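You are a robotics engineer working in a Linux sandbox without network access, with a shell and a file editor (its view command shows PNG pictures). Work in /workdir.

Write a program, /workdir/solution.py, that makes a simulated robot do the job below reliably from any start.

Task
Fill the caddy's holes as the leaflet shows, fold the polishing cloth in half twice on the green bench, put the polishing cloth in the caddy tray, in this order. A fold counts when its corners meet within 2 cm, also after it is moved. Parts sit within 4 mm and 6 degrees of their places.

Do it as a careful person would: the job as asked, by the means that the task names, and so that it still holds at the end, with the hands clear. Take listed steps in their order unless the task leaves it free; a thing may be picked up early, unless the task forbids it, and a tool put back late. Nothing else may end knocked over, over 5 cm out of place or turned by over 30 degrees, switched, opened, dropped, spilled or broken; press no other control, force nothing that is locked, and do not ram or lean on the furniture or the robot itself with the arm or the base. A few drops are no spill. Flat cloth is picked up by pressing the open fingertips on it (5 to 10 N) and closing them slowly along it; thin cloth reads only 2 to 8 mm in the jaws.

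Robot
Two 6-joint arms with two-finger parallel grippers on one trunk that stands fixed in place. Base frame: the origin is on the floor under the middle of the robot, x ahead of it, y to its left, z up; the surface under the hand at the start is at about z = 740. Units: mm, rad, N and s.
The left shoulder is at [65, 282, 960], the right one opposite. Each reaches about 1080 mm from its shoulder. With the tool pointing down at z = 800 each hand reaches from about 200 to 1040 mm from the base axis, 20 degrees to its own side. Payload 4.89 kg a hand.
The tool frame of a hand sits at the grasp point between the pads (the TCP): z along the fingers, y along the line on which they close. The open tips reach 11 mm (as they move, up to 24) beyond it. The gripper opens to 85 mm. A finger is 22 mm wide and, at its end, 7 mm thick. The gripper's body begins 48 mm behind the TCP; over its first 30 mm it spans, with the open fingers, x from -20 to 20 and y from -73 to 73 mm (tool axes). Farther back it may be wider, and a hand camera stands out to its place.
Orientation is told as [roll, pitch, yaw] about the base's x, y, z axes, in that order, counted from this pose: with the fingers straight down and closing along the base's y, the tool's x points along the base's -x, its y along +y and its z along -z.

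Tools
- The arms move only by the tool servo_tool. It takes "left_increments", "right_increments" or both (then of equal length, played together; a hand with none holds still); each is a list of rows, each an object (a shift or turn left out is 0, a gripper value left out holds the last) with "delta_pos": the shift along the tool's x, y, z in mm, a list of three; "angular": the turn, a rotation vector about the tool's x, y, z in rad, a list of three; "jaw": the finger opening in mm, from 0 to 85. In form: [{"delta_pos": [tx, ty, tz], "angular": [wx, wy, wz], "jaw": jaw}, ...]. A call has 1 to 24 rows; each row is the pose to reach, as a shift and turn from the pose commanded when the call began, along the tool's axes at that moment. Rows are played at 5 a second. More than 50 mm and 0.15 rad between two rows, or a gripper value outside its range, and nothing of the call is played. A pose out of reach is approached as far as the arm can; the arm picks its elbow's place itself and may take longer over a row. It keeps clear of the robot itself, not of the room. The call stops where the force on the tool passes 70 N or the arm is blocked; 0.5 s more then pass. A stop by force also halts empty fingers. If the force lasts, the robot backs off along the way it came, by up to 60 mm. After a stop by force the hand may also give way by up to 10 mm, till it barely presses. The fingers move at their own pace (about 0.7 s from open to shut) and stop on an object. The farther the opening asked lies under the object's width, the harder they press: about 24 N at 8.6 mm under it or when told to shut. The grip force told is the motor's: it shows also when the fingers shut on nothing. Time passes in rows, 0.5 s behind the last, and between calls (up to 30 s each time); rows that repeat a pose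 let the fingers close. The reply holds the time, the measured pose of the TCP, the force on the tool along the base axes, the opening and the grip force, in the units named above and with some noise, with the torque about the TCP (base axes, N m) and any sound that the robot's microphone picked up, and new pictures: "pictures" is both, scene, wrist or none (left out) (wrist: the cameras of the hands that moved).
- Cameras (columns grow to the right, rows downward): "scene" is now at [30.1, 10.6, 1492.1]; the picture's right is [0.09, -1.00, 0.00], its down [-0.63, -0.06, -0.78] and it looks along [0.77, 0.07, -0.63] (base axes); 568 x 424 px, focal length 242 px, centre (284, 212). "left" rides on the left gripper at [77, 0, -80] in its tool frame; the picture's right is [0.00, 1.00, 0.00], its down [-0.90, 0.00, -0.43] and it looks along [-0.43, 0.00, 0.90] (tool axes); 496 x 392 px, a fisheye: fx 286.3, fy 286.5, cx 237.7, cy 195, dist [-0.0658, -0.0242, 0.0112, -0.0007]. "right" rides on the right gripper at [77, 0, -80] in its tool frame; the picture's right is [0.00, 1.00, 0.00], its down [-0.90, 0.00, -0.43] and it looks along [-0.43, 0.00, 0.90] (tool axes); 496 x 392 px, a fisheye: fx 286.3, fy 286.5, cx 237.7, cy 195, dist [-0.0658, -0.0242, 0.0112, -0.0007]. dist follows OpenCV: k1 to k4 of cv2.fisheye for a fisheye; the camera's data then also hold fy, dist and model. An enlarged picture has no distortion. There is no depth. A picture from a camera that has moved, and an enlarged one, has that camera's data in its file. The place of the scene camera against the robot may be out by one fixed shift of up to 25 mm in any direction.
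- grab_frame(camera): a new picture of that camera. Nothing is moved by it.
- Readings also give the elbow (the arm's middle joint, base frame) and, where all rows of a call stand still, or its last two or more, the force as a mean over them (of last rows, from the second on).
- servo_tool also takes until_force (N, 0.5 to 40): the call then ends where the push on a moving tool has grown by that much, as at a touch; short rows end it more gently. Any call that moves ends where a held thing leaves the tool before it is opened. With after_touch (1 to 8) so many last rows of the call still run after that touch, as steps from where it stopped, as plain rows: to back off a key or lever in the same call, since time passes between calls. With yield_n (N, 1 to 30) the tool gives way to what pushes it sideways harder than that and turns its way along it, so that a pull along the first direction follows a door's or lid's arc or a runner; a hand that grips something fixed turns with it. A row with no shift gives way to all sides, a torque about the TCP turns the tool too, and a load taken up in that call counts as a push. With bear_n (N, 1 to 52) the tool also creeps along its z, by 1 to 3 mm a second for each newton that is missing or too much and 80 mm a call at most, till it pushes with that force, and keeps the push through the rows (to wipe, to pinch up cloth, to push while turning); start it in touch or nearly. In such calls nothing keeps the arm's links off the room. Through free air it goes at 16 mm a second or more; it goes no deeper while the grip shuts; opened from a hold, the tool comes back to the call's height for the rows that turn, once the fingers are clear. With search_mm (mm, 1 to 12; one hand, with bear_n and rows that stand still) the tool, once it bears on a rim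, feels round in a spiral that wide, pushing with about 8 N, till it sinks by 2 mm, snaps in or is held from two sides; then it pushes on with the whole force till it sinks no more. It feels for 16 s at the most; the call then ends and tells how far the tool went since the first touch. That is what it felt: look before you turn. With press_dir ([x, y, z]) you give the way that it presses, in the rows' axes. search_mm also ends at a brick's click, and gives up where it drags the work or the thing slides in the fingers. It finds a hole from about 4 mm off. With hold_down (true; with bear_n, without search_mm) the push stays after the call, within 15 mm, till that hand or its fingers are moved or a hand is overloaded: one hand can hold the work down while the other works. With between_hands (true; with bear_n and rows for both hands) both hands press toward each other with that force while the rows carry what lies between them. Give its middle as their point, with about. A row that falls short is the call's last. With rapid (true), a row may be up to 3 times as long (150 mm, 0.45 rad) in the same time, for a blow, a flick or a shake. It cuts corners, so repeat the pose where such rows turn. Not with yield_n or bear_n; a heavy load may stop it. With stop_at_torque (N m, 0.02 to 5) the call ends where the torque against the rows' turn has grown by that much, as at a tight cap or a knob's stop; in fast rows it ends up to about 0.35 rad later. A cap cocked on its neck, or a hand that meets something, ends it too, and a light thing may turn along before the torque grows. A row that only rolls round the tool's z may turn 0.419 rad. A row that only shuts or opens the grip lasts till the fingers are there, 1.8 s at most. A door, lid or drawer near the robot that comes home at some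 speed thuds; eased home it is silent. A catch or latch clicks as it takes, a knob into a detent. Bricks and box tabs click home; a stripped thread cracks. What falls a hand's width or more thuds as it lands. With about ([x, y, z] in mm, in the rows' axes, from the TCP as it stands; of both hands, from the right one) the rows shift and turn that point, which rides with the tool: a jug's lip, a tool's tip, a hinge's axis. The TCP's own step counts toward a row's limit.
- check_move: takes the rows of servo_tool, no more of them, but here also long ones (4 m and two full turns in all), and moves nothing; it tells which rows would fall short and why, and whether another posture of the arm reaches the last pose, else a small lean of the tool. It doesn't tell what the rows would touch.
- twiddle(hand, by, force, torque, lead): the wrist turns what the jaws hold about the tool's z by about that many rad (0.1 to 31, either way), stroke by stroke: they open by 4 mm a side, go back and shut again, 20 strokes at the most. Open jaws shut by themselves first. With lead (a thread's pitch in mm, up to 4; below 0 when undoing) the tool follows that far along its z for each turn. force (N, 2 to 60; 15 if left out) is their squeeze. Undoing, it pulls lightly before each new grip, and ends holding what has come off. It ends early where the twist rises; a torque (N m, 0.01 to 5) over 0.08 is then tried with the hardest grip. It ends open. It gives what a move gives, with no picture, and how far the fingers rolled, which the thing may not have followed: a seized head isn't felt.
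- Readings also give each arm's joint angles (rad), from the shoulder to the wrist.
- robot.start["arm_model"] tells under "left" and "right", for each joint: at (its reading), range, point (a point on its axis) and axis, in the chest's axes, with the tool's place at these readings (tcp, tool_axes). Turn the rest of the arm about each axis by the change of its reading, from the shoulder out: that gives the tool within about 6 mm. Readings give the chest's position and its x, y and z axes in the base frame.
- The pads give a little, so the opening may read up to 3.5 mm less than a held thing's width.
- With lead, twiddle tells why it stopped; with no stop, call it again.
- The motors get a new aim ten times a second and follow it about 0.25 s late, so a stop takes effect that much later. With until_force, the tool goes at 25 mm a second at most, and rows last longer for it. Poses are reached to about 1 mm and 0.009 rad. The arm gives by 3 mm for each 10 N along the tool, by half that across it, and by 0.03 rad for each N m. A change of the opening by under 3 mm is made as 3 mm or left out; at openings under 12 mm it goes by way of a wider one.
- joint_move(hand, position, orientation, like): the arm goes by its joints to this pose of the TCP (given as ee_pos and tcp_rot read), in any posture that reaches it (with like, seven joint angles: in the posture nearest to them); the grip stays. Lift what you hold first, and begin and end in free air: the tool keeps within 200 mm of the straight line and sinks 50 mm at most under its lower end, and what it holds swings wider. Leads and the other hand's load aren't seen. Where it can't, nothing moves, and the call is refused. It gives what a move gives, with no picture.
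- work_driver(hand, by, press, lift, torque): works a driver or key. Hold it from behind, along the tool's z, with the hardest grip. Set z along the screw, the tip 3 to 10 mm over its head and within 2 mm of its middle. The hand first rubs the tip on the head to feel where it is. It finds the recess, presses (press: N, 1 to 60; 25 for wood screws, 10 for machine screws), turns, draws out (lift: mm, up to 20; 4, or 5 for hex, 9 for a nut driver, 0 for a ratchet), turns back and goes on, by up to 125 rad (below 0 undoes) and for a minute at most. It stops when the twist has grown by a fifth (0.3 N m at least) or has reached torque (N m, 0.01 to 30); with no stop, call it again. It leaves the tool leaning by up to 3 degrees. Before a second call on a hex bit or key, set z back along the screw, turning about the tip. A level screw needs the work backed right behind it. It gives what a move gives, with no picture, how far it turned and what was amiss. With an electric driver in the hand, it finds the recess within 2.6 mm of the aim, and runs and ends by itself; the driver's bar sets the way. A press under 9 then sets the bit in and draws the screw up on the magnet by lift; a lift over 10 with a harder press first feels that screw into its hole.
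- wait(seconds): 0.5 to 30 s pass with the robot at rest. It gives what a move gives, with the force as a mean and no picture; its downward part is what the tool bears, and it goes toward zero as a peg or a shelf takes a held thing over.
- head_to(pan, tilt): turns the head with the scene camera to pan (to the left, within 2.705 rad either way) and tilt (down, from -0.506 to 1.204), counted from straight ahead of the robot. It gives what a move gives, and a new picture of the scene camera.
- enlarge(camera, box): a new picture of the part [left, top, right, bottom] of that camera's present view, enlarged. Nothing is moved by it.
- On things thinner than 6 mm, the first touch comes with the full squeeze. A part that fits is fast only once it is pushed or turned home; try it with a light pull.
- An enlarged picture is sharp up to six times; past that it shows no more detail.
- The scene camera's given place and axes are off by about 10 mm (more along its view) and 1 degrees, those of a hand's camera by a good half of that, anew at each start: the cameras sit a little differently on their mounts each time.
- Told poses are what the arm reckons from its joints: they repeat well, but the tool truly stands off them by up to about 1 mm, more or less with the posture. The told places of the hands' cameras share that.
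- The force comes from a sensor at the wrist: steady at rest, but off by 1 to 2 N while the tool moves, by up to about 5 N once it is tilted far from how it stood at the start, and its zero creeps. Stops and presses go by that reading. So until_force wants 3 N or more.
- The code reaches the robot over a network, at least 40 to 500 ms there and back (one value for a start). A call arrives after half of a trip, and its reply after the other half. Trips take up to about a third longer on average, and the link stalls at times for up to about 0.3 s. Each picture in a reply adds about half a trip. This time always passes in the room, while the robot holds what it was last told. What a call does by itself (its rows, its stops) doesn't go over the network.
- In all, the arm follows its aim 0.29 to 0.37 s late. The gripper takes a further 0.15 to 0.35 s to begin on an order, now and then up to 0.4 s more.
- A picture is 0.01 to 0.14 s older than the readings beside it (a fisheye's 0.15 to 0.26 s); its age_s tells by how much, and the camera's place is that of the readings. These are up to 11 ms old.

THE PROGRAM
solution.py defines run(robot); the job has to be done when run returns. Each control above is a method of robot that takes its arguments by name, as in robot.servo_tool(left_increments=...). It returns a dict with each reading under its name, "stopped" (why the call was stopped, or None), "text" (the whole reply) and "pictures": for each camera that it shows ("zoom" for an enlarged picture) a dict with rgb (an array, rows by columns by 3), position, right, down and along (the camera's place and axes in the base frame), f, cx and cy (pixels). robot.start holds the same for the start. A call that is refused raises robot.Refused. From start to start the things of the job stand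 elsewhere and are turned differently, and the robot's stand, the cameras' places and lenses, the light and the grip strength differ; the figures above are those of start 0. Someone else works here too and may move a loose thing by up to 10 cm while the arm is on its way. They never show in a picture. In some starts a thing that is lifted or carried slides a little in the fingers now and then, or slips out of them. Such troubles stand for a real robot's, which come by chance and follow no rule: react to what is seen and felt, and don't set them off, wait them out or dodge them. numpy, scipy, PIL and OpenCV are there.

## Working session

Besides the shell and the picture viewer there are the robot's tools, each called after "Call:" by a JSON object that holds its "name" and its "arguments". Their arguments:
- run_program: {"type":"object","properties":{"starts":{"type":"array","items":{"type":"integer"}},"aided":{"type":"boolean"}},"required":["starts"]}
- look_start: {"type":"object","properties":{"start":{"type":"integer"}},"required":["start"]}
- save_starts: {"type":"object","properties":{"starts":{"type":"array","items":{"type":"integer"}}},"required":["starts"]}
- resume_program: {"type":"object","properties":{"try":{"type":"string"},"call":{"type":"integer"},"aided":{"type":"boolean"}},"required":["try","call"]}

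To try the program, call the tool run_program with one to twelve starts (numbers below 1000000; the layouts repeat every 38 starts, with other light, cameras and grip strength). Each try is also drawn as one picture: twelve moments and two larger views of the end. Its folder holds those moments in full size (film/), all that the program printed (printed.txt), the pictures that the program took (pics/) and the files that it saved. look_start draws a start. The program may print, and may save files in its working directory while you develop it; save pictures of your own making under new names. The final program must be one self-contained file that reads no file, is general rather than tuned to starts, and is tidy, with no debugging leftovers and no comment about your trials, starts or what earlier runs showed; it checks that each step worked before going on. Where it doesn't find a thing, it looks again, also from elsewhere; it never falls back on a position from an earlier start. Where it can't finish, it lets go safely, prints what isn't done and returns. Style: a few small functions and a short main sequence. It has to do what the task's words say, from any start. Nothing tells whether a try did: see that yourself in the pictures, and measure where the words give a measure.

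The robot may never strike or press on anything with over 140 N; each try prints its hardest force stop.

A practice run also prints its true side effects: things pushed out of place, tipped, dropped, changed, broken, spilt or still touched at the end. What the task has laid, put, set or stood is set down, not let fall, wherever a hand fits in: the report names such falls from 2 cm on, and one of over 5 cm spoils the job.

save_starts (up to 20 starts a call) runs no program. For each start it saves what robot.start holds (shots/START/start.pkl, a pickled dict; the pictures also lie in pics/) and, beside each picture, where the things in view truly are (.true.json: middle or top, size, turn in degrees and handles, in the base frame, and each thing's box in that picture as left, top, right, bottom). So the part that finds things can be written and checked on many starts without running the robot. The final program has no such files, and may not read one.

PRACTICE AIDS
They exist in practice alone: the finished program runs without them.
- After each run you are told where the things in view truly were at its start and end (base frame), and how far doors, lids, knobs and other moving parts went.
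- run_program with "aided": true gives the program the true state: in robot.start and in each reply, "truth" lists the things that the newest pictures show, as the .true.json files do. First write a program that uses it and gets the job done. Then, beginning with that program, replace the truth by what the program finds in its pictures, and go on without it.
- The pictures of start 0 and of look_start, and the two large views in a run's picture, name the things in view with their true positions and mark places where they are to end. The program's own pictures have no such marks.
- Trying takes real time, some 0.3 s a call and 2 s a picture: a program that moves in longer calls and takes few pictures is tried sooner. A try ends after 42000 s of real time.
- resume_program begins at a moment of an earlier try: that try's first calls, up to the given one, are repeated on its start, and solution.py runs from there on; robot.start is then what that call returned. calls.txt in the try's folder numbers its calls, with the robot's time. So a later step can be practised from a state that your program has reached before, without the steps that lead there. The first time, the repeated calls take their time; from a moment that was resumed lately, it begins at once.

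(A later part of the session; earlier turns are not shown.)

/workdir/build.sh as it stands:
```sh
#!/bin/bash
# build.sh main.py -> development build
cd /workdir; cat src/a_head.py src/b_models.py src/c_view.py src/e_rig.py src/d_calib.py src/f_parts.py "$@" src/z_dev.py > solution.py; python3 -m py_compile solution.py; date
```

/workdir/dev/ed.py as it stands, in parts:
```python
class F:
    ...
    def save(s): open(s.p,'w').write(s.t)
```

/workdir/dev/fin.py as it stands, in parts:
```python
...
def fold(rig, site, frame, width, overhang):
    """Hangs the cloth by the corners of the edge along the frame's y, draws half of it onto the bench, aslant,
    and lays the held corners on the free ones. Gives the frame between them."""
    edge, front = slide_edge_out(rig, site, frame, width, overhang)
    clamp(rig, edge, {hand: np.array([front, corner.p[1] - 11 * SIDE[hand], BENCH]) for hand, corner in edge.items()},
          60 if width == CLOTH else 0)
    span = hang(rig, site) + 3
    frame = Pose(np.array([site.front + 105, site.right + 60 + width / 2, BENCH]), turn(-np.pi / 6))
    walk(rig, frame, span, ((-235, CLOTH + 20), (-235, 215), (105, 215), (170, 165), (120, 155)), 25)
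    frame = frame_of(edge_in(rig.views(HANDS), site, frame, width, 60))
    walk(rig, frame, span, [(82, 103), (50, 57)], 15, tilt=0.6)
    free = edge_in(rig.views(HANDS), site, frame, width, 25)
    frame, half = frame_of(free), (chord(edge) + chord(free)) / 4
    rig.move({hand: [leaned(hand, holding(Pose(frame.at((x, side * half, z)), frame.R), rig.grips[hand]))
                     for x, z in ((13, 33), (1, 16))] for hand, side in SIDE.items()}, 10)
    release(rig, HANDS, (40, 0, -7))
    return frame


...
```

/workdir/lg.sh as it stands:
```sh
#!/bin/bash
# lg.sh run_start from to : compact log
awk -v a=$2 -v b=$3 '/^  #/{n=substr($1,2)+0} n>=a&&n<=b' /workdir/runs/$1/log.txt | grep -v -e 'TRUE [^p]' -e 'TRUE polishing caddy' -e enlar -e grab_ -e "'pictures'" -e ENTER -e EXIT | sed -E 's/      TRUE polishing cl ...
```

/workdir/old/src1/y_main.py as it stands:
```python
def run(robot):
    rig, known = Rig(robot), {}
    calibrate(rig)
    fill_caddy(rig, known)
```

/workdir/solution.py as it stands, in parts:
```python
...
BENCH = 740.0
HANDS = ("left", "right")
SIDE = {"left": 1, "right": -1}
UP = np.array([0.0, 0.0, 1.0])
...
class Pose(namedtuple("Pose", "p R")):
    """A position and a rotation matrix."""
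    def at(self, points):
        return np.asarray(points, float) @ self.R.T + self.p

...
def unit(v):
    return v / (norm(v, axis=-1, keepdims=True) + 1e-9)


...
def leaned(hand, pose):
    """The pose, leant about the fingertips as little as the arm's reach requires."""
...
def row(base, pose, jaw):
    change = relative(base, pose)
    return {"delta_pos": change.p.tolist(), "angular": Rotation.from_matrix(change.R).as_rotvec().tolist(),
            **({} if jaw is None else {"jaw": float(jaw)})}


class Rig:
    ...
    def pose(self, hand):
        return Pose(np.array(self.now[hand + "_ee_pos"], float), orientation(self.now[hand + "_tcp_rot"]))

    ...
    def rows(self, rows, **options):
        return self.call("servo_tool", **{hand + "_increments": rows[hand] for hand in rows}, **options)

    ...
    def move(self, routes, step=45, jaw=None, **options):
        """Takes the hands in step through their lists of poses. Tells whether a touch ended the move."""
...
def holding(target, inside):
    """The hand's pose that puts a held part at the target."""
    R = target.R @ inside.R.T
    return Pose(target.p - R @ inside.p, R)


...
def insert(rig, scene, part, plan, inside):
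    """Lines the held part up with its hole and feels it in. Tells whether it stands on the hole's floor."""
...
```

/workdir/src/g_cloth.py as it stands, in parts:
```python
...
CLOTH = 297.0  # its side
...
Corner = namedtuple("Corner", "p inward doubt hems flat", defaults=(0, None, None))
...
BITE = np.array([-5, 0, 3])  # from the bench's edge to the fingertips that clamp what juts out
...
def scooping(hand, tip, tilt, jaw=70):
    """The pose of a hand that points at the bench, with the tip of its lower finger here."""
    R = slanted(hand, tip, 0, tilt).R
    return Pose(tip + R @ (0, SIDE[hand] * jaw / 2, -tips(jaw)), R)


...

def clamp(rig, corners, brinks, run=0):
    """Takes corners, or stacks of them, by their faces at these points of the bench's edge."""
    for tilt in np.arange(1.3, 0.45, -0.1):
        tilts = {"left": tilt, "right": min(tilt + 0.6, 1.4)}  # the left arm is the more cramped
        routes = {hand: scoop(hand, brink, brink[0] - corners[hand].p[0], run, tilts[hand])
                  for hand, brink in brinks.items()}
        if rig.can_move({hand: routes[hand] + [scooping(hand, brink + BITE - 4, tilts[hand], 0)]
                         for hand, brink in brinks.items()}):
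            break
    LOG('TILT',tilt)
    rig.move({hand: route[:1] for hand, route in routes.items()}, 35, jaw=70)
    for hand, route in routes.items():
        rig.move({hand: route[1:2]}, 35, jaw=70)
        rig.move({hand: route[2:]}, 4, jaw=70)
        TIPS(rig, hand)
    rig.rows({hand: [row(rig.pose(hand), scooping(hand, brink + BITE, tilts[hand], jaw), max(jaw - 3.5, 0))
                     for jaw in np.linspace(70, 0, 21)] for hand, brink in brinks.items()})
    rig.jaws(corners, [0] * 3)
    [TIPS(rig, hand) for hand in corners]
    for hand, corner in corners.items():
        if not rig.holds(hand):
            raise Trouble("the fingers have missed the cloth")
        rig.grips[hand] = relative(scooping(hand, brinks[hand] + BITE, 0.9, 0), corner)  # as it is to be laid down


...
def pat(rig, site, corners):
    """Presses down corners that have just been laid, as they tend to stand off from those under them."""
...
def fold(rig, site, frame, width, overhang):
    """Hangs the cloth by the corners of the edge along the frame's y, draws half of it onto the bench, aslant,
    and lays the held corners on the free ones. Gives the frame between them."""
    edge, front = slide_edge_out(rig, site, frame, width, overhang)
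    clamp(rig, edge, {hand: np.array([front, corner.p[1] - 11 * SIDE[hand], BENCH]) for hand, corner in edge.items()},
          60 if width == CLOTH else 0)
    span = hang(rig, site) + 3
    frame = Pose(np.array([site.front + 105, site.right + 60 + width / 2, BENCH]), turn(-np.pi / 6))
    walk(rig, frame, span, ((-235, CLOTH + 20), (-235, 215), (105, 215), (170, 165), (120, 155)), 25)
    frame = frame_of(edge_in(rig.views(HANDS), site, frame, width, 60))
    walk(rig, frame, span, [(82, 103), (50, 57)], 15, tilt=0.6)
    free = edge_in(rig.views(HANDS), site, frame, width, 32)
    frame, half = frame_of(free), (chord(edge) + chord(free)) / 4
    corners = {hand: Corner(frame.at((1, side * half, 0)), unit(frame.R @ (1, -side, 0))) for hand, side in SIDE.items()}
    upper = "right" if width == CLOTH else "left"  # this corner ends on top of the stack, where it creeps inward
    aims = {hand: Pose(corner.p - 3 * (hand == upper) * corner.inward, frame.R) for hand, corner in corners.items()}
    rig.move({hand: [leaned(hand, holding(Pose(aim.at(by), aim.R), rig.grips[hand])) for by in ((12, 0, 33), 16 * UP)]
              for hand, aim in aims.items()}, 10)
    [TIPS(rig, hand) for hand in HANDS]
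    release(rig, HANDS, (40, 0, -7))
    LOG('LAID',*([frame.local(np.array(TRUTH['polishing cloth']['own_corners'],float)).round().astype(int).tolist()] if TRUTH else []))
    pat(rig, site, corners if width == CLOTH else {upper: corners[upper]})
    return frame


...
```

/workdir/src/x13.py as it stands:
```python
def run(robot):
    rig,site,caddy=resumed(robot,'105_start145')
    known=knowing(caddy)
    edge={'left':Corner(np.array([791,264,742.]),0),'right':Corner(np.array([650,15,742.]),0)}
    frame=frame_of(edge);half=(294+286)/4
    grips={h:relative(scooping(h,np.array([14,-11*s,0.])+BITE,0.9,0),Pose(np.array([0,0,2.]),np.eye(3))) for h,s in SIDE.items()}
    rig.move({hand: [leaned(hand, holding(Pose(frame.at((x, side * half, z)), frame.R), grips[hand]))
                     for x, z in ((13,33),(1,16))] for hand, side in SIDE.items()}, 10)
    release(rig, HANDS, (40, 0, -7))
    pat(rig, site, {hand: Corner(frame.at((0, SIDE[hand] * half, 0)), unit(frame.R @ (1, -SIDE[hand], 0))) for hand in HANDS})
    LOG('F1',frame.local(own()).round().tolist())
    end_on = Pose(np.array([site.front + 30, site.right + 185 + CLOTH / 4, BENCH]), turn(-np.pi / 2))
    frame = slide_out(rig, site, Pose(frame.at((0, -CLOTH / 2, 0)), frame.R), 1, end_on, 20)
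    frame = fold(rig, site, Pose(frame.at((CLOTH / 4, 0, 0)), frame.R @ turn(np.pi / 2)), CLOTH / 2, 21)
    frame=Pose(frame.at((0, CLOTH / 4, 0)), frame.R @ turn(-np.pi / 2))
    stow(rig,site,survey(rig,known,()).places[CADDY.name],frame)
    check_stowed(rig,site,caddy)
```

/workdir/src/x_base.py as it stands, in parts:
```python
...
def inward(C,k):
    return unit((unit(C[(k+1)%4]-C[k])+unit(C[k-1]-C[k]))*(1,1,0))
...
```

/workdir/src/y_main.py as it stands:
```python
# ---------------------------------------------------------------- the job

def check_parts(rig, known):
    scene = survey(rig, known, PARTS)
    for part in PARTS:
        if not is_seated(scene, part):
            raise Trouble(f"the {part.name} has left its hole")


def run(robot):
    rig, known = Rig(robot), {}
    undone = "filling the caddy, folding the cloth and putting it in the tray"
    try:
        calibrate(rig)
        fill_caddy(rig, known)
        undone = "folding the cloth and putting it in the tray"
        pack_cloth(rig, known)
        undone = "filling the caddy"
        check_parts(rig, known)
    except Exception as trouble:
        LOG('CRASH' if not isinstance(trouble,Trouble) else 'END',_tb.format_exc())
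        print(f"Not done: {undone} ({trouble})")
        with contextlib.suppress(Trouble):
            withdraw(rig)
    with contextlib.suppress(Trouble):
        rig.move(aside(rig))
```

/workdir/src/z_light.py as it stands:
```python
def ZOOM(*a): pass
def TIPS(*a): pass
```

```bash
cd /workdir; ls -la --time-style=full-iso old/g_cloth_0*.py old/g_cloth_v1[0-4].py runs/091_start20/log.txt runs/100_start76/log.txt runs/088_start*/log.txt | awk '{print $7,$9}' | sort | tail -22; ls runs/091_start20 | head; for f in old/g_cloth_082.py old/g_cloth_v12.py old/g_cloth_v13.py; do echo "== $f"; grep -n "def tray_route" -A32 $f | grep -v '"""' | cut -c1-150; done; python3 dev/creep.py 091_start21 091_start54 | tail -42
```

```text
02:51:26.396088090 old/g_cloth_070.py
03:35:34.982132025 old/g_cloth_074.py
04:08:19.447841650 old/g_cloth_077.py
04:20:35.835970508 old/g_cloth_079.py
07:22:14.583351202 old/g_cloth_082.py
09:43:03.531691198 runs/088_start10/log.txt
10:33:28.390684762 runs/088_start44/log.txt
10:35:42.694337487 runs/088_start66/log.txt
10:36:38.669210521 runs/088_start71/log.txt
10:39:20.915881190 runs/088_start21/log.txt
10:39:31.858837738 runs/088_start51/log.txt
10:40:31.473174455 runs/088_start31/log.txt
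10:45:56.465300534 runs/088_start20/log.txt
11:16:13.113633293 runs/088_start54/log.txt
11:26:53.672597213 runs/088_start1/log.txt
15:30:40.397114379 runs/091_start20/log.txt
16:14:44.063659796 old/g_cloth_v10.py
17:11:07.875713815 old/g_cloth_v11.py
18:38:16.460953733 old/g_cloth_v12.py
19:22:08.948904319 runs/100_start76/log.txt
20:40:59.988694667 old/g_cloth_v13.py
23:31:49.597387216 old/g_cloth_v14.py
calls.txt
film
film.png
log.txt
mounts.pkl
my_0097s.jpg
my_0099_01c.jpg
my_0108s.jpg
my_0110_02c.jpg
my_0117z.jpg
== old/g_cloth_082.py
536:def tray_route(site, caddy, grip):
538-    options = []
539-    for angle, skew, steeper in itertools.product((45, 135, 225, 315), (0, -12, 12), (0, 0.2, 0.4, 0.55)):
540-        frame = joined(caddy, Pose(np.array(TRAY), turn(np.radians(angle + skew))))
541-        way = [holding(Pose(frame.at((x, 0, z)), frame.R), grip) for x, z in ((75, 240), (85, 195), (0, 110), (-92, 10))]
542-        way = [spun(pose, steeper, frame.R[:, 1], (0, 0, tips(0))) for pose in way]
543-        route = [leaned("right", pose) for pose in way]
544-        gap = min(clearance("right", pose, 18, site.points) for pose in route)
545-        options.append((max(12 - gap, 0) + 5 * steeper + abs(skew) / 8 + twist("right", route[-1])
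546-                        + 20 * sum(not reaches("right", pose) for pose in route + way[-1:]), route, angle, skew, steeper, gap))
547-    LOG('TRAY',*[(round(o[0],1),*o[2:]) for o in sorted(options, key=lambda o: o[0])[:1]])
548-    return min(options, key=lambda option: option[0])[1]
549-
550-
551-def stow(rig, site, caddy, frame):
553-    goal = Pose(np.array([site.front - 33, site.right + 100, BENCH]), turn(-0.94))
554-    stack = corner_of(slide_out(rig, site, frame, 0.5, goal, 5))
555-    front = front_in(close_look(rig, "right", stack), site, stack.p[1])
556-    clamp(rig, {"right": Pose(stack.p, turn(heading(stack.inward)))},
557-          {"right": xyz(stack.p + (front - stack.p[0]) / stack.inward[0] * stack.inward, BENCH)})
558-    route = tray_route(site, caddy, rig.grips["right"])
559-    here = rig.pose("right")
560-    lift = [here.shifted(x * stack.inward + z * UP) for x, z in ((0, 30), (100, 180), (100, 340))]
561-    rig.move({"right": [leaned("right", pose) for pose in lift + [route[0].shifted(100 * UP)]]}, 35)
562-    ZOOM(rig, route[0].p, 160)
563-    rig.move({"right": route}, 20)
564-    release(rig, ["right"])
565-    ZOOM(rig, caddy.at(TRAY), 110)
566-
567-
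568-def check_stowed(rig, site, caddy):
== old/g_cloth_v12.py
459:def tray_route(site, caddy, grip):
461-    options = []
462-    for angle, skew, steeper in itertools.product((45, 135, 225, 315), (0, -12, 12), (0, 0.2, 0.4, 0.55)):
463-        frame = joined(caddy, Pose(np.array(TRAY), turn(np.radians(angle + skew))))
464-        way = [holding(Pose(frame.at((x, 0, z)), frame.R), grip) for x, z in ((75, 240), (85, 195), (0, 110), (-92, 12))]
465-        way = [spun(pose, steeper, frame.R[:, 1], (0, 0, tips(0))) for pose in way]
466-        route = [leaned("right", pose) for pose in way]
467-        gap = min(clearance("right", pose, 18, site.points) for pose in route)
468-        options.append((max(12 - gap, 0) + 5 * steeper + abs(skew) / 8 + twist("right", route[-1])
469-                        + 20 * sum(not reaches("right", pose) for pose in route + way[-1:]), route, angle, skew, steeper, gap))
470-    LOG('TRAY',*[(round(o[0],1),*o[2:]) for o in sorted(options, key=lambda o: o[0])[:1]])
471-    return min(options, key=lambda option: option[0])[1]
472-
473-
474-def stow(rig, site, caddy, stack):
476-    sheet = see_folded(rig, site, "left", stack.p + 100 * stack.inward, 0.5)
477-    stack, middle = corner_near(sheet, stack.p, 30), sheet.outline.mean(0)
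478-    stack = slide_out(rig, site, "left", Corner(stack.p, unit(middle - stack.p)), middle, -0.15)
479-    clamp(rig, site, "right", stack)
480-    route = tray_route(site, caddy, rig.grips["right"])
481-    here = rig.pose("right")
482-    lift = [here.shifted(x * stack.inward + z * UP) for x, z in ((0, 30), (100, 180), (100, 340))]
483-    rig.move({"right": [leaned("right", pose) for pose in lift + [route[0].shifted(100 * UP)]]}, 35)
484-    ZOOM(rig, route[0].p, 160)
485-    rig.move({"right": route}, 20)
486-    release(rig, ["right"], 18)
487-    ZOOM(rig, caddy.at(TRAY), 110)
488-
489-
490-def check_stowed(rig, site, caddy):
491-    sheet = see_cloth(rig, site, "right", caddy.at(TRAY))
== old/g_cloth_v13.py
487:def tray_route(site, caddy, grip):
489-    options = []
490-    for angle, skew, steeper in itertools.product((45, 135, 225, 315), (0, -12, 12), (0, 0.2, 0.4, 0.55)):
491-        frame = joined(caddy, Pose(np.array(TRAY), turn(np.radians(angle + skew))))
492-        way = [holding(Pose(frame.at((x, 0, z)), frame.R), grip) for x, z in ((75, 240), (85, 195), (0, 110), (-92, 12))]
493-        way = [spun(pose, steeper, frame.R[:, 1], (0, 0, tips(0))) for pose in way]
494-        route = [leaned("right", pose) for pose in way]
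495-        gap = min(clearance("right", pose, 18, site.points) for pose in route)
496-        options.append((max(12 - gap, 0) + 5 * steeper + abs(skew) / 8 + twist("right", route[-1])
497-                        + 20 * sum(not reaches("right", pose) for pose in route + way[-1:]), route, angle, skew, steeper, gap))
498-    LOG('TRAY',*[(round(o[0],1),*o[2:]) for o in sorted(options, key=lambda o: o[0])[:1]])
499-    return min(options, key=lambda option: option[0])[1]
500-
501-
502-def stow(rig, site, caddy, stack):
504-    sheet = see_folded(rig, site, "left", stack.p + 100 * stack.inward, 0.5)
505-    stack, middle = corner_near(sheet, stack.p, 30), sheet.outline.mean(0)
506-    stack = slide_out(rig, site, Corner(stack.p, unit(middle - stack.p)), middle, -0.15, OVERHANG + 6)
507-    clamp(rig, site, "right", stack)
508-    route = tray_route(site, caddy, rig.grips["right"])
509-    here = rig.pose("right")
510-    lift = [here.shifted(x * stack.inward + z * UP) for x, z in ((0, 30), (100, 180), (100, 340))]
511-    rig.move({"right": [leaned("right", pose) for pose in lift + [route[0].shifted(100 * UP)]]}, 35)
512-    ZOOM(rig, route[0].p, 160)
513-    rig.move({"right": route}, 20)
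514-    release(rig, ["right"], 18)
515-    ZOOM(rig, caddy.at(TRAY), 110)
516-
517-
518-def check_stowed(rig, site, caddy):
519-    sheet = see_cloth(rig, site, "right", caddy.at(TRAY))
    ENTER slide_out
  -4  -3   2 |   1   3   3 |  -4  -4   1  @ 728  104  741   #261  L9 [750 5 761] [  0   0 -34]  w60 {'until_force': 4}
   1  -6   4 |  -3   1   4 |   2  -5   2  @ 552   10  739   #263  L15 [652 -6 761] [ 0  0 34]  w60 {'bear_n': 5}
   0  -7   4 |  -3   1   4 |   2  -5   2  @ 552   10  739   #264  L4 [651 -6 869] [ 0  0 34]  w60 
    EXIT slide_out
    ENTER clamp
   0  -7   2 |  -2   1   3 |   2  -6  -1  @ 556   10  759   #272  R22 [582 0 781] [-52  -4  96]  w69 
  -1  -7   4 |  -2   1   4 |   2  -5   0  @ 555   10  760   #274  R21 [556 0 761] [-52  -4  96]  w3 
    EXIT clamp
  -6  -6   3 |  -1   1   4 |  -3  -5  -1  @ 795 -374 1108   #277  R24 [788 -382 1107] [-30  -9  52]  w3 
  -6  -6   4 |  -1   1   5 |  -3  -5   0  @ 795 -373 1107   #278 enlar t=None/1740 {'camera': 'scene', 'box': [321, 148, 458, 25
  -6  -7   3 |  -1   0   4 |  -3  -5  -1  @ 684 -242  785   #279  R22 [677 -251 784] [-30 -10  52]  w3 
  -3  -4   3 |   0   2   6 |  -3  -5   0  @ 681 -240  782   #280  R2 [677 -251 784] [-30 -10  52]  w11 
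  -3  -4   3 |  -1   2   5 |  -4  -4   0  @ 680 -238  779   #281  R4 [680 -254 786] [-30 -10  52]  w30 
  -1  -7   5 |  -3   0   5 |  -5  -7   0  @ 670 -225  747   #282  R9 [656 -245 929] [-30 -10  52]  w30 
    EXIT stow
091_start54 [np.int64(1), 2, 3, np.int64(0)]
   8   0  29 |  12   1  26 |  -7  -3   7  @ 728  106  741   #279  L7 [725 97 772] [  53   -4 -128]  w2 R7 [658 -10 773] [-52  -5
   8   0  28 |  12   1  26 |  -7  -3   7  @ 728  106  741   #280 enlar t=None/2143 {'camera': 'left', 'box': [128, 150, 348, 315
   4   0  25 |   6   2  23 |  -7  -3   8  @ 728  106  741   #282  L2 [725 97 772] [  53   -4 -128]  w11 R2 [658 -10 773] [-52  -
   5   0  24 |   5   2  23 |  -7  -3   8  @ 728  106  741   #283  L4 [729 94 779] [  53   -4 -128]  w29 R4 [662 -13 780] [-52  -
   1   5   2 |   1   7   0 |  -7  -2   2  @ 728  106  741   #284  L9 [749 130 880] [  53   -4 -128]  w29 R9 [639 -47 881] [-52  
    EXIT fold
    ENTER stow
    ENTER slide_out
   1   5   2 |   1   6   0 |  -7  -2   2  @ 728  106  741   #290  L9 [752 9 761] [  0   0 -34]  w60 {'until_force': 4} stopped i
   1   4   2 |   1   6   0 |  -7  -2   2  @ 728  106  741   #291  L8 [752 8 761] [  0   0 -34]  w60 {'bear_n': 5}
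  -4   2   4 |  -5   2  -1 |  -2  -8   4  @ 555   10  737   #292  L15 [652 -6 761] [ 0  0 34]  w60 {'bear_n': 5}
  -4   2   4 |  -5   2  -1 |  -1  -8   3  @ 554   10  737   #293  L4 [652 -5 869] [ 0  0 34]  w60 
    EXIT slide_out
    ENTER clamp
  -4   3   5 |  -7   3   5 |  -1  -8   2  @ 558   10  757   #301  R21 [582 2 781] [-52  -4  95]  w70 
  -5   4   7 |  -6   4   7 |  -2  -8   2  @ 557   10  757   #303  R21 [554 2 760] [-52  -4  96]  w4 
    EXIT clamp
   0   3   7 |  -1   4   8 |  -8  -5   2  @ 776 -391 1104   #306  R24 [768 -395 1106] [-33  -9  46]  w3 
   0   3   8 |   0   3   8 |  -8  -5   2  @ 795 -455 1105   #307  R2 [786 -459 1107] [-30  -9  37]  w3 
   0   2   8 |   0   3   8 |  -8  -5   2  @ 795 -455 1105   #308 enlar t=None/2373 {'camera': 'scene', 'box': [339, 84, 478, 188
   0   3   7 |   0   4   7 |  -9  -5   1  @ 724 -303  781   #309  R22 [715 -306 783] [-30 -10  37]  w3 
   2   4   6 |  -1   5   7 |  -8  -5   3  @ 722 -300  778   #310  R2 [715 -306 783] [-30 -10  37]  w12 
   3   4   6 |   0   5   7 |  -7  -5   3  @ 720 -297  774   #311  R4 [718 -310 785] [-30 -10  37]  w30 
   3   2   2 |  -1   4   0 |  -8  -5   2  @ 713 -285  747   #312  R9 [696 -295 927] [-30 -10  37]  w30 
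    EXIT stow
```

```bash
cd /workdir; python3 - <<'EOF'
import sys;sys.path.insert(0,'dev');from ed import F
g=F('g_cloth.py')
g.rep('''    upper = "right" if width == CLOTH else "left"  # this corner ends on top of the stack, where it creeps inward
    aims = {hand: Pose(corner.p - 3 * (hand == upper) * corner.inward, frame.R) for hand, corner in corners.items()}
    rig.move({hand: [leaned(hand, holding(Pose(aim.at(by), aim.R), rig.grips[hand])) for by in ((12, 0, 33), 16 * UP)]
              for hand, aim in aims.items()}, 10)
''','''    rig.move({hand: [leaned(hand, holding(Pose(frame.at((x, side * half, z)), frame.R), rig.grips[hand]))
                     for x, z in ((13, 33), (1, 16))] for hand, side in SIDE.items()}, 10)
''')
g.rep('''    corners = {hand: Corner(frame.at((1, side * half, 0)), unit(frame.R @ (1, -side, 0))) for hand, side in SIDE.items()}
''','')
g.rep('''    pat(rig, site, corners if width == CLOTH else {upper: corners[upper]})
''','''    pat(rig, site, {hand: Corner(frame.at((0, SIDE[hand] * half, 0)), unit(frame.R @ (1, -SIDE[hand], 0)))
                    for hand in (HANDS if width == CLOTH else ["left"])})
''')
g.rep('''def clamp(rig, corners, brinks, run=0):
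    """Takes corners, or stacks of them, by their faces at these points of the bench's edge."""''','''def clamp(rig, corners, brinks, run=0, bend=0):
    """Takes corners, or stacks of them, by their faces at these points of the bench's edge. A thick stack is first
    bent up as it will be when it is laid down, or else its layers would then shift on each other."""''')
g.rep('''    rig.rows({hand: [row(rig.pose(hand), scooping(hand, brink + BITE, tilts[hand], jaw), max(jaw - 3.5, 0))
                     for jaw in np.linspace(70, 0, 21)] for hand, brink in brinks.items()})''','''    closing = [(jaw, np.interp(jaw, (20, 70), (bend, 0))) for jaw in np.linspace(70, 0, 21)]
    rig.rows({hand: [row(rig.pose(hand), scooping(hand, brink + BITE, tilts[hand] - by, jaw), max(jaw - 3.5, 0))
                     for jaw, by in closing] for hand, brink in brinks.items()})''')
g.rep('''stack.inward[0] * stack.inward, BENCH)})''','''stack.inward[0] * stack.inward, BENCH)}, bend=0.65)''')
g.save()
EOF
./build.sh src/g_cloth.py src/x_base.py src/x13.py; cat src/z_light.py >> solution.py
```

```text
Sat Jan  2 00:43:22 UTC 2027
```

Call:
{"name": "resume_program", "arguments": {"try": "105_start145", "call": 195, "aided": true}}

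```text
start 145: the program ran to its end; ended at 706 s after 80 calls; force stops 0; side effects: none; picture: runs/115_start145/film.png
truly, at the start (base frame, mm): polishing caddy middle [864.0, -282.0, 754.0], turned -170.0 degrees; shellac bottle middle [765.0, 25.0, 798.0], turned -101.0 degrees; oil dropper middle [922.0, 148.0, 791.0], turned 137.0 degrees; beeswax jar middle [856.0, 296.0, 767.0], turned 123.0 degrees; cork block middle [960.0, -31.0, 762.0], turned 13.0 degrees; polishing cloth middle [731.0, 244.0, 757.0], its own corners [[710.0, 345.0, 741.0], [780.0, 268.0, 742.0], [702.0, 135.0, 741.0], [694.0, 159.0, 766.0]], 21% lying open; green bench top [978.0, -20.0, 740.0], turned -90.0 degrees; caddy tray top [857.0, -243.0, 746.0], turned -170.0 degrees
truly, at the end (base frame, mm): polishing caddy middle [864.0, -282.0, 754.0], turned -170.0 degrees; shellac bottle middle [962.0, -375.0, 804.0], turned -136.0 degrees; oil dropper middle [913.0, -383.0, 797.0], turned 102.0 degrees; beeswax jar middle [859.0, -394.0, 773.0], turned 69.0 degrees; cork block middle [801.0, -402.0, 768.0], turned 10.0 degrees; polishing cloth middle [851.0, -243.0, 749.0], its own corners [[772.0, -185.0, 747.0], [772.0, -188.0, 749.0], [772.0, -186.0, 755.0], [779.0, -191.0, 757.0]], 26% lying open; green bench top [978.0, -20.0, 740.0], turned -90.0 degrees; caddy tray top [857.0, -243.0, 746.0], turned -170.0 degrees
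real 512
```

```bash
cd /workdir; grep -E "^(F1|LAID|FOLDED|INTRAY|PATTED|OBLONG|STOWED|PRINT|CRASH)" runs/115_start145/log.txt; ./lg.sh 115_start145 58 80
```

```text
F1 [[-4.0, 146.0, 2.0], [-2.0, 147.0, 1.0], [-6.0, -145.0, 2.0], [-0.0, -144.0, 6.0]]
OBLONG 0.52 1.03 0.5 0.94 154.86 306.74
OBLONG 0.52 1.03 0.5 0.94 154.3 305.14
LAID [[-1, 73, 1], [0, 72, 5], [-2, 73, 10], [2, 69, 11]]
FOLDED 148.5 [[0, 73, 1], [0, 73, 3], [-1, 74, 9], [2, 69, 10]]
OBLONG 0.52 0.52 0.26 0.97 153.18 153.58
OBLONG 0.51 0.51 0.25 0.97 151.35 152.53
INTRAY [[-11, 1, 2], [-9, -2, 5], [-10, 0, 11], [-1, 0, 13]]
PATTED [[-11, 1, 1], [-9, -2, 3], [-10, 0, 9], [-1, 0, 11]]
OBLONG 0.49 0.49 0.23 0.96 146.57 146.62
STOWED 76.97
  #58 L14 [702 18 760] a33 F[0.5 0.5 5.3] w60 {'bear_n': 5}
   T 599,37,740 | 600,36,743 | 598,35,748 | 604,34,749
  #59 L4 [701 19 868] a33 w60 
   T 599,36,738 | 600,36,739 | 597,35,744 | 603,34,747
  #60 L8 [694 20 1172] [  0   3 -22] w60 R8 [540 -520 1120] a0 w60 
SHEET 0.25 (601,35) d5 (804,2) d11 (715,119) d20 (683,-82) d20
OBLONG 0.51 0.51 0.25 0.97 151 152
  #62 L16 [540 520 1121] a0 w60 R16 [640 30 850] a-10 w60 
  #64 check t=None/358  every row is in reach
TILT 1.3
  #65 R18 [609 -9.8 901] [-29  -6  93] w70 
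  #66 R8 [576 29 748] [-80  -1  97] w70 
  #67 R21 [612 29 780] [-80  -1  97] w70 
   T 600,36,749 | 601,36,750 | 599,35,756 | 605,34,755
  #68 R21 [607 29 763] [-44  -5  95] w3.2 
   T 605,36,765 | 605,35,766 | 604,34,768 | 607,34,766
  #69 R3 [607 29 763] [-44  -5  95] w3.2 
TRAY 0 135 0
  #70 R24 [930 -301 1103] [-29 -10  68] w3.2 
   T 932,-294,1107 | 932,-296,1107 | 931,-296,1110 | 933,-298,1106
  #71 R22 [790 -205 780] [-29 -10  67] w3.2 
   T 792,-198,783 | 792,-200,784 | 791,-200,786 | 793,-202,783
  #72 R2 [790 -205 780] [-29 -10  67] w12 
   T 789,-196,781 | 789,-198,782 | 789,-199,787 | 792,-201,784
  #73 R4 [794 -207 782] [-29 -10  67] w29 
   T 787,-194,778 | 787,-196,779 | 787,-196,783 | 790,-198,780
  #74 R9 [768 -204 926] [-29 -10  67] w29 
   T 772,-185,748 | 772,-188,751 | 772,-186,757 | 779,-191,759
INTRAY -11,1,2 | -9,-2,5 | -10,0,11 | -1,0,13
PAT right [ 796 -203.   770. ] 0.85 32
  #75 L11 [540 520 1120] a0 w14 R11 [796 -203 799] a55 w13 
PAT right [ 796 -203.   770. ] 0.85 32
  #76 R8 [797 -203 773] a55 F[-0.4 -0.1 1.7] w13 {'until_force': 4} stopped in row 8 (right hand): touch
   T 772,-185,746 | 772,-188,747 | 772,-186,748 | 778,-191,749
  #77 R10 [798 -202 772] a55 F[-2.0 -0.4 8.5] w13 {'bear_n': 8}
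   T 772,-185,746 | 772,-188,747 | 772,-186,748 | 778,-191,750
  #78 R4 [797 -203 879] a55 w13 
   T 772,-185,747 | 772,-188,749 | 772,-186,755 | 779,-191,757
PATTED -11,1,1 | -9,-2,3 | -10,0,9 | -1,0,11
  #79 L7 [540 520 1120] a0 w14 R7 [807 -244 1176] [ 0 -3  3] w13 
SHEET 0.23 (775,-188) d2 (795,-326) d2 (933,-305) d6 (912,-166) d15
OBLONG 0.49 0.49 0.23 0.96 146 146
STOWED 76
```

```bash
cd /workdir; ./build.sh src/g_cloth.py src/y_main.py; cat src/z_light.py >> solution.py; cp src/g_cloth.py old/g_cloth_v15.py
```

```text
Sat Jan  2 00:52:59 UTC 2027
```

Call:
{"name": "run_program", "arguments": {"starts": [151,152,153,154,155,156,157,158,159,160,161,162], "aided": true}}

```text
start 151: the program ran to its end; ended at 724 s after 283 calls; force stops 0; side effects: none; picture: runs/116_start151/film.png
truly, at the start (base frame, mm): polishing caddy middle [791.0, -441.0, 754.0], turned -113.0 degrees; shellac bottle middle [852.0, 239.0, 798.0], turned 102.0 degrees; oil dropper middle [920.0, 4.0, 791.0], turned 101.0 degrees; beeswax jar middle [805.0, -102.0, 767.0], turned 175.0 degrees; cork block middle [945.0, 320.0, 762.0], turned 158.0 degrees; polishing cloth middle [685.0, 182.0, 758.0], its own corners [[629.0, 266.0, 741.0], [714.0, 220.0, 742.0], [655.0, 75.0, 741.0], [737.0, 101.0, 757.0]], 19% lying open; green bench top [878.0, -70.0, 740.0], turned -90.0 degrees; caddy tray top [755.0, -426.0, 746.0], turned -113.0 degrees
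truly, at the end (base frame, mm): polishing caddy middle [791.0, -442.0, 754.0], turned -113.0 degrees; shellac bottle middle [921.0, -412.0, 804.0], turned 49.0 degrees; oil dropper middle [902.0, -456.0, 797.0], turned 153.0 degrees; beeswax jar middle [880.0, -506.0, 773.0], turned -179.0 degrees; cork block middle [858.0, -561.0, 768.0], turned -112.0 degrees; polishing cloth middle [753.0, -427.0, 749.0], its own corners [[717.0, -337.0, 747.0], [716.0, -337.0, 752.0], [713.0, -338.0, 754.0], [718.0, -346.0, 754.0]], 27% lying open; green bench top [878.0, -70.0, 740.0], turned -90.0 degrees; caddy tray top [755.0, -427.0, 746.0], turned -113.0 degrees
real 1801

start 152: the program ran to its end; ended at 707 s after 300 calls; force stops 0; side effects: none; picture: runs/116_start152/film.png
truly, at the start (base frame, mm): polishing caddy middle [767.0, -276.0, 754.0], turned -172.0 degrees; shellac bottle middle [718.0, -39.0, 798.0], turned -84.0 degrees; oil dropper middle [851.0, 420.0, 791.0], turned -8.0 degrees; beeswax jar middle [902.0, 326.0, 767.0], turned -168.0 degrees; cork block middle [847.0, 226.0, 762.0], turned -57.0 degrees; polishing cloth middle [637.0, 325.0, 760.0], its own corners [[568.0, 421.0, 741.0], [669.0, 353.0, 741.0], [614.0, 224.0, 741.0], [697.0, 249.0, 746.0]], 18% lying open; green bench top [878.0, 80.0, 740.0], turned -90.0 degrees; caddy tray top [761.0, -238.0, 746.0], turned -172.0 degrees
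truly, at the end (base frame, mm): polishing caddy middle [767.0, -276.0, 754.0], turned -172.0 degrees; shellac bottle middle [861.0, -373.0, 804.0], turned -106.0 degrees; oil dropper middle [813.0, -378.0, 797.0], turned -75.0 degrees; beeswax jar middle [758.0, -387.0, 773.0], turned 140.0 degrees; cork block middle [700.0, -394.0, 768.0], turned -172.0 degrees; polishing cloth middle [757.0, -237.0, 749.0], its own corners [[816.0, -157.0, 751.0], [816.0, -159.0, 752.0], [818.0, -161.0, 752.0], [817.0, -163.0, 747.0]], 26% lying open; green bench top [878.0, 80.0, 740.0], turned -90.0 degrees; caddy tray top [761.0, -237.0, 746.0], turned -172.0 degrees
real 1847

start 153: the program ran to its end; ended at 3095 s after 1117 calls; force stops 0; side effects: none; picture: runs/116_start153/film.png
truly, at the start (base frame, mm): polishing caddy middle [732.0, -385.0, 754.0], turned -54.0 degrees; shellac bottle middle [827.0, -121.0, 798.0], turned 151.0 degrees; oil dropper middle [768.0, 4.0, 791.0], turned 133.0 degrees; beeswax jar middle [903.0, 161.0, 767.0], turned -93.0 degrees; cork block middle [791.0, 176.0, 762.0], turned 156.0 degrees; polishing cloth middle [660.0, 210.0, 758.0], its own corners [[662.0, 303.0, 741.0], [723.0, 209.0, 743.0], [606.0, 122.0, 741.0], [660.0, 145.0, 785.0]], 19% lying open; green bench top [878.0, -20.0, 740.0], turned -90.0 degrees; caddy tray top [700.0, -408.0, 746.0], turned -54.0 degrees
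truly, at the end (base frame, mm): polishing caddy middle [732.0, -385.0, 754.0], turned -54.0 degrees; shellac bottle middle [774.0, -257.0, 804.0], turned 142.0 degrees; oil dropper middle [800.0, -296.0, 797.0], turned 79.0 degrees; beeswax jar middle [832.0, -341.0, 773.0], turned -133.0 degrees; cork block middle [868.0, -389.0, 768.0], turned 126.0 degrees; polishing cloth middle [694.0, -406.0, 750.0], its own corners [[711.0, -310.0, 747.0], [712.0, -315.0, 756.0], [714.0, -310.0, 747.0], [708.0, -313.0, 747.0]], 26% lying open; green bench top [878.0, -20.0, 740.0], turned -90.0 degrees; caddy tray top [700.0, -408.0, 746.0], turned -54.0 degrees
real 7936

start 154: the program ran to its end; ended at 1176 s after 477 calls; force stops 0; side effects: none; picture: runs/116_start154/film.png
truly, at the start (base frame, mm): polishing caddy middle [760.0, -164.0, 754.0], turned -46.0 degrees; shellac bottle middle [839.0, 551.0, 798.0], turned -118.0 degrees; oil dropper middle [864.0, 89.0, 791.0], turned -152.0 degrees; beeswax jar middle [898.0, 196.0, 767.0], turned -154.0 degrees; cork block middle [792.0, 146.0, 762.0], turned 151.0 degrees; polishing cloth middle [640.0, 328.0, 761.0], its own corners [[613.0, 417.0, 741.0], [692.0, 344.0, 742.0], [605.0, 221.0, 741.0], [631.0, 257.0, 765.0]], 17% lying open; green bench top [878.0, 80.0, 740.0], turned -90.0 degrees; caddy tray top [732.0, -191.0, 746.0], turned -46.0 degrees
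truly, at the end (base frame, mm): polishing caddy middle [758.0, -164.0, 754.0], turned -46.0 degrees; shellac bottle middle [782.0, -32.0, 804.0], turned -157.0 degrees; oil dropper middle [814.0, -67.0, 797.0], turned -168.0 degrees; beeswax jar middle [852.0, -106.0, 773.0], turned -169.0 degrees; cork block middle [894.0, -149.0, 768.0], turned 134.0 degrees; polishing cloth middle [729.0, -188.0, 749.0], its own corners [[725.0, -91.0, 756.0], [727.0, -95.0, 756.0], [735.0, -91.0, 752.0], [725.0, -92.0, 748.0]], 27% lying open; green bench top [878.0, 80.0, 740.0], turned -90.0 degrees; caddy tray top [730.0, -191.0, 746.0], turned -46.0 degrees
real 3190

start 155: the program ran to its end; ended at 1020 s after 404 calls; force stops 0; side effects: none; picture: runs/116_start155/film.png
truly, at the start (base frame, mm): polishing caddy middle [728.0, -328.0, 754.0], turned -149.0 degrees; shellac bottle middle [854.0, 124.0, 798.0], turned 82.0 degrees; oil dropper middle [798.0, -10.0, 791.0], turned -31.0 degrees; beeswax jar middle [727.0, -91.0, 767.0], turned 75.0 degrees; cork block middle [832.0, 266.0, 762.0], turned 55.0 degrees; polishing cloth middle [646.0, 165.0, 756.0], its own corners [[605.0, 254.0, 741.0], [695.0, 187.0, 741.0], [619.0, 59.0, 741.0], [621.0, 78.0, 747.0]], 20% lying open; green bench top [878.0, -20.0, 740.0], turned -90.0 degrees; caddy tray top [708.0, -294.0, 746.0], turned -149.0 degrees; leaflet middle [1049.0, 44.0, 873.0], turned -84.0 degrees
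truly, at the end (base frame, mm): polishing caddy middle [728.0, -328.0, 754.0], turned -149.0 degrees; shellac bottle middle [852.0, -381.0, 804.0], turned 38.0 degrees; oil dropper middle [810.0, -405.0, 797.0], turned -31.0 degrees; beeswax jar middle [762.0, -433.0, 773.0], turned 15.0 degrees; cork block middle [712.0, -464.0, 768.0], turned 31.0 degrees; polishing cloth middle [709.0, -293.0, 749.0], its own corners [[737.0, -199.0, 751.0], [727.0, -204.0, 747.0], [737.0, -205.0, 754.0], [729.0, -201.0, 750.0]], 27% lying open; green bench top [878.0, -20.0, 740.0], turned -90.0 degrees; caddy tray top [708.0, -294.0, 746.0], turned -149.0 degrees
real 2855

start 156: the program ran to its end; ended at 861 s after 329 calls; force stops 0; side effects: none; picture: runs/116_start156/film.png
truly, at the start (base frame, mm): polishing caddy middle [757.0, -415.0, 754.0], turned 34.0 degrees; shellac bottle middle [810.0, -44.0, 798.0], turned 24.0 degrees; oil dropper middle [928.0, -30.0, 791.0], turned 136.0 degrees; beeswax jar middle [866.0, 222.0, 767.0], turned -143.0 degrees; cork block middle [815.0, 43.0, 762.0], turned -20.0 degrees; polishing cloth middle [634.0, 184.0, 758.0], its own corners [[593.0, 288.0, 741.0], [673.0, 198.0, 740.0], [579.0, 105.0, 741.0], [643.0, 103.0, 771.0]], 19% lying open; green bench top [878.0, -20.0, 740.0], turned -90.0 degrees; caddy tray top [779.0, -448.0, 746.0], turned 34.0 degrees
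truly, at the end (base frame, mm): polishing caddy middle [757.0, -414.0, 754.0], turned 34.0 degrees; shellac bottle middle [630.0, -367.0, 804.0], turned -3.0 degrees; oil dropper middle [670.0, -340.0, 797.0], turned -84.0 degrees; beeswax jar middle [716.0, -310.0, 773.0], turned 161.0 degrees; cork block middle [766.0, -277.0, 768.0], turned 34.0 degrees; polishing cloth middle [775.0, -449.0, 749.0], its own corners [[680.0, -428.0, 749.0], [683.0, -431.0, 754.0], [679.0, -431.0, 753.0], [679.0, -428.0, 751.0]], 27% lying open; green bench top [878.0, -20.0, 740.0], turned -90.0 degrees; caddy tray top [778.0, -447.0, 746.0], turned 34.0 degrees
real 2372

start 157: the program ran to its end; ended at 1840 s after 438 calls; force stops 0; side effects: none; picture: runs/116_start157/film.png
truly, at the start (base frame, mm): polishing caddy middle [782.0, -483.0, 754.0], turned -61.0 degrees; shellac bottle middle [905.0, -194.0, 798.0], turned -20.0 degrees; oil dropper middle [737.0, -242.0, 791.0], turned -24.0 degrees; beeswax jar middle [755.0, -114.0, 767.0], turned -158.0 degrees; cork block middle [738.0, 207.0, 762.0], turned 136.0 degrees; polishing cloth middle [664.0, 19.0, 754.0], its own corners [[636.0, 133.0, 741.0], [706.0, 52.0, 741.0], [642.0, -95.0, 741.0], [620.0, -77.0, 741.0]], 29% lying open; green bench top [878.0, -120.0, 740.0], turned -90.0 degrees; caddy tray top [748.0, -502.0, 746.0], turned -61.0 degrees
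truly, at the end (base frame, mm): polishing caddy middle [792.0, -496.0, 754.0], turned -61.0 degrees; shellac bottle middle [848.0, -374.0, 804.0], turned -15.0 degrees; oil dropper middle [752.0, -423.0, 760.0], turned -61.0 degrees; beeswax jar middle [755.0, -114.0, 767.0], turned -158.0 degrees; cork block middle [738.0, 207.0, 762.0], turned 136.0 degrees; polishing cloth middle [664.0, 19.0, 754.0], its own corners [[636.0, 133.0, 741.0], [706.0, 52.0, 741.0], [642.0, -95.0, 741.0], [620.0, -77.0, 741.0]], 29% lying open; green bench top [878.0, -120.0, 740.0], turned -90.0 degrees; caddy tray top [758.0, -515.0, 746.0], turned -61.0 degrees
real 2562

start 158: the program ran to its end; ended at 728 s after 282 calls; force stops 0; side effects: none; picture: runs/116_start158/film.png
truly, at the start (base frame, mm): polishing caddy middle [736.0, -304.0, 754.0], turned -68.0 degrees; shellac bottle middle [687.0, 294.0, 798.0], turned 48.0 degrees; oil dropper middle [812.0, -75.0, 791.0], turned 28.0 degrees; beeswax jar middle [905.0, 169.0, 767.0], turned -59.0 degrees; cork block middle [791.0, 4.0, 762.0], turned -143.0 degrees; polishing cloth middle [615.0, 138.0, 759.0], its own corners [[590.0, 236.0, 741.0], [662.0, 181.0, 744.0], [576.0, 34.0, 741.0], [648.0, 73.0, 758.0]], 20% lying open; green bench top [878.0, -120.0, 740.0], turned -90.0 degrees; caddy tray top [699.0, -318.0, 746.0], turned -68.0 degrees
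truly, at the end (base frame, mm): polishing caddy middle [736.0, -304.0, 754.0], turned -68.0 degrees; shellac bottle middle [807.0, -190.0, 804.0], turned 10.0 degrees; oil dropper middle [825.0, -233.0, 797.0], turned -85.0 degrees; beeswax jar middle [844.0, -285.0, 773.0], turned -128.0 degrees; cork block middle [868.0, -341.0, 768.0], turned 112.0 degrees; polishing cloth middle [700.0, -318.0, 748.0], its own corners [[736.0, -228.0, 754.0], [737.0, -226.0, 750.0], [732.0, -225.0, 750.0], [732.0, -229.0, 747.0]], 27% lying open; green bench top [878.0, -120.0, 740.0], turned -90.0 degrees; caddy tray top [700.0, -318.0, 746.0], turned -68.0 degrees
real 1814

start 159: the program ran to its end; ended at 757 s after 304 calls; force stops 0; side effects: none; picture: runs/116_start159/film.png
truly, at the start (base frame, mm): polishing caddy middle [759.0, -244.0, 754.0], turned -88.0 degrees; shellac bottle middle [819.0, 472.0, 798.0], turned 89.0 degrees; oil dropper middle [811.0, -82.0, 791.0], turned -52.0 degrees; beeswax jar middle [752.0, 273.0, 767.0], turned 167.0 degrees; cork block middle [826.0, 194.0, 762.0], turned -76.0 degrees; polishing cloth middle [643.0, 232.0, 759.0], its own corners [[590.0, 311.0, 741.0], [674.0, 248.0, 743.0], [598.0, 126.0, 741.0], [687.0, 162.0, 767.0]], 17% lying open; green bench top [878.0, 30.0, 740.0], turned -90.0 degrees; caddy tray top [720.0, -246.0, 746.0], turned -88.0 degrees
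truly, at the end (base frame, mm): polishing caddy middle [759.0, -244.0, 754.0], turned -88.0 degrees; shellac bottle middle [866.0, -161.0, 804.0], turned 31.0 degrees; oil dropper middle [866.0, -209.0, 797.0], turned 10.0 degrees; beeswax jar middle [868.0, -265.0, 773.0], turned -176.0 degrees; cork block middle [870.0, -324.0, 768.0], turned 92.0 degrees; polishing cloth middle [716.0, -245.0, 749.0], its own corners [[642.0, -182.0, 753.0], [647.0, -184.0, 753.0], [648.0, -176.0, 751.0], [646.0, -181.0, 751.0]], 26% lying open; green bench top [878.0, 30.0, 740.0], turned -90.0 degrees; caddy tray top [720.0, -246.0, 746.0], turned -88.0 degrees
real 1894

start 160: the program ran to its end; ended at 2732 s after 1051 calls; force stops 0; side effects: none; picture: runs/116_start160/film.png
truly, at the start (base frame, mm): polishing caddy middle [760.0, -347.0, 754.0], turned -49.0 degrees; shellac bottle middle [858.0, -40.0, 798.0], turned -110.0 degrees; oil dropper middle [781.0, 127.0, 791.0], turned -106.0 degrees; beeswax jar middle [984.0, 183.0, 767.0], turned 77.0 degrees; cork block middle [806.0, 207.0, 762.0], turned 166.0 degrees; polishing cloth middle [636.0, 135.0, 758.0], its own corners [[593.0, 227.0, 741.0], [682.0, 177.0, 741.0], [608.0, 34.0, 741.0], [636.0, 56.0, 757.0]], 18% lying open; green bench top [878.0, -20.0, 740.0], turned -90.0 degrees; caddy tray top [730.0, -372.0, 746.0], turned -49.0 degrees
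truly, at the end (base frame, mm): polishing caddy middle [760.0, -347.0, 754.0], turned -49.0 degrees; shellac bottle middle [791.0, -215.0, 804.0], turned -112.0 degrees; oil dropper middle [822.0, -252.0, 797.0], turned 163.0 degrees; beeswax jar middle [857.0, -294.0, 773.0], turned 21.0 degrees; cork block middle [897.0, -339.0, 768.0], turned 131.0 degrees; polishing cloth middle [724.0, -367.0, 749.0], its own corners [[722.0, -274.0, 747.0], [743.0, -272.0, 747.0], [739.0, -270.0, 750.0], [740.0, -269.0, 749.0]], 26% lying open; green bench top [878.0, -20.0, 740.0], turned -90.0 degrees; caddy tray top [731.0, -372.0, 746.0], turned -49.0 degrees
real 6869

start 161: the program ran to its end; ended at 1049 s after 385 calls; force stops 0; side effects: none; picture: runs/116_start161/film.png
truly, at the start (base frame, mm): polishing caddy middle [834.0, -494.0, 754.0], turned 74.0 degrees; shellac bottle middle [897.0, -123.0, 798.0], turned -85.0 degrees; oil dropper middle [799.0, -267.0, 791.0], turned -96.0 degrees; beeswax jar middle [861.0, 126.0, 767.0], turned 18.0 degrees; cork block middle [970.0, -9.0, 762.0], turned 44.0 degrees; polishing cloth middle [662.0, 30.0, 757.0], its own corners [[623.0, 131.0, 741.0], [706.0, 81.0, 742.0], [625.0, -75.0, 741.0], [620.0, -77.0, 741.0]], 28% lying open; green bench top [928.0, -120.0, 740.0], turned -90.0 degrees; caddy tray top [872.0, -504.0, 746.0], turned 74.0 degrees
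truly, at the end (base frame, mm): polishing caddy middle [834.0, -493.0, 754.0], turned 74.0 degrees; shellac bottle middle [708.0, -541.0, 804.0], turned -116.0 degrees; oil dropper middle [721.0, -494.0, 797.0], turned 173.0 degrees; beeswax jar middle [736.0, -440.0, 773.0], turned -73.0 degrees; cork block middle [753.0, -383.0, 768.0], turned 74.0 degrees; polishing cloth middle [873.0, -502.0, 749.0], its own corners [[953.0, -450.0, 753.0], [955.0, -451.0, 747.0], [962.0, -453.0, 747.0], [951.0, -456.0, 755.0]], 27% lying open; green bench top [928.0, -120.0, 740.0], turned -90.0 degrees; caddy tray top [872.0, -504.0, 746.0], turned 74.0 degrees
real 2779

start 162: the program ran to its end; ended at 649 s after 288 calls; force stops 0; side effects: none; picture: runs/116_start162/film.png
truly, at the start (base frame, mm): polishing caddy middle [743.0, -98.0, 754.0], turned 136.0 degrees; shellac bottle middle [869.0, 162.0, 798.0], turned -70.0 degrees; oil dropper middle [849.0, 419.0, 791.0], turned 77.0 degrees; beeswax jar middle [802.0, 243.0, 767.0], turned -69.0 degrees; cork block middle [954.0, 270.0, 762.0], turned -70.0 degrees; polishing cloth middle [639.0, 262.0, 756.0], its own corners [[622.0, 374.0, 741.0], [683.0, 271.0, 741.0], [604.0, 145.0, 741.0], [646.0, 177.0, 767.0]], 22% lying open; green bench top [878.0, 30.0, 740.0], turned -90.0 degrees; caddy tray top [770.0, -70.0, 746.0], turned 136.0 degrees
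truly, at the end (base frame, mm): polishing caddy middle [743.0, -98.0, 754.0], turned 136.0 degrees; shellac bottle middle [725.0, -231.0, 804.0], turned -84.0 degrees; oil dropper middle [689.0, -197.0, 797.0], turned 33.0 degrees; beeswax jar middle [650.0, -159.0, 773.0], turned -98.0 degrees; cork block middle [799.0, 93.0, 779.0], turned -53.0 degrees; polishing cloth middle [639.0, 262.0, 756.0], its own corners [[622.0, 374.0, 741.0], [683.0, 271.0, 741.0], [604.0, 145.0, 741.0], [646.0, 177.0, 767.0]], 22% lying open; green bench top [878.0, 30.0, 740.0], turned -90.0 degrees; caddy tray top [770.0, -70.0, 746.0], turned 136.0 degrees
real 691
```

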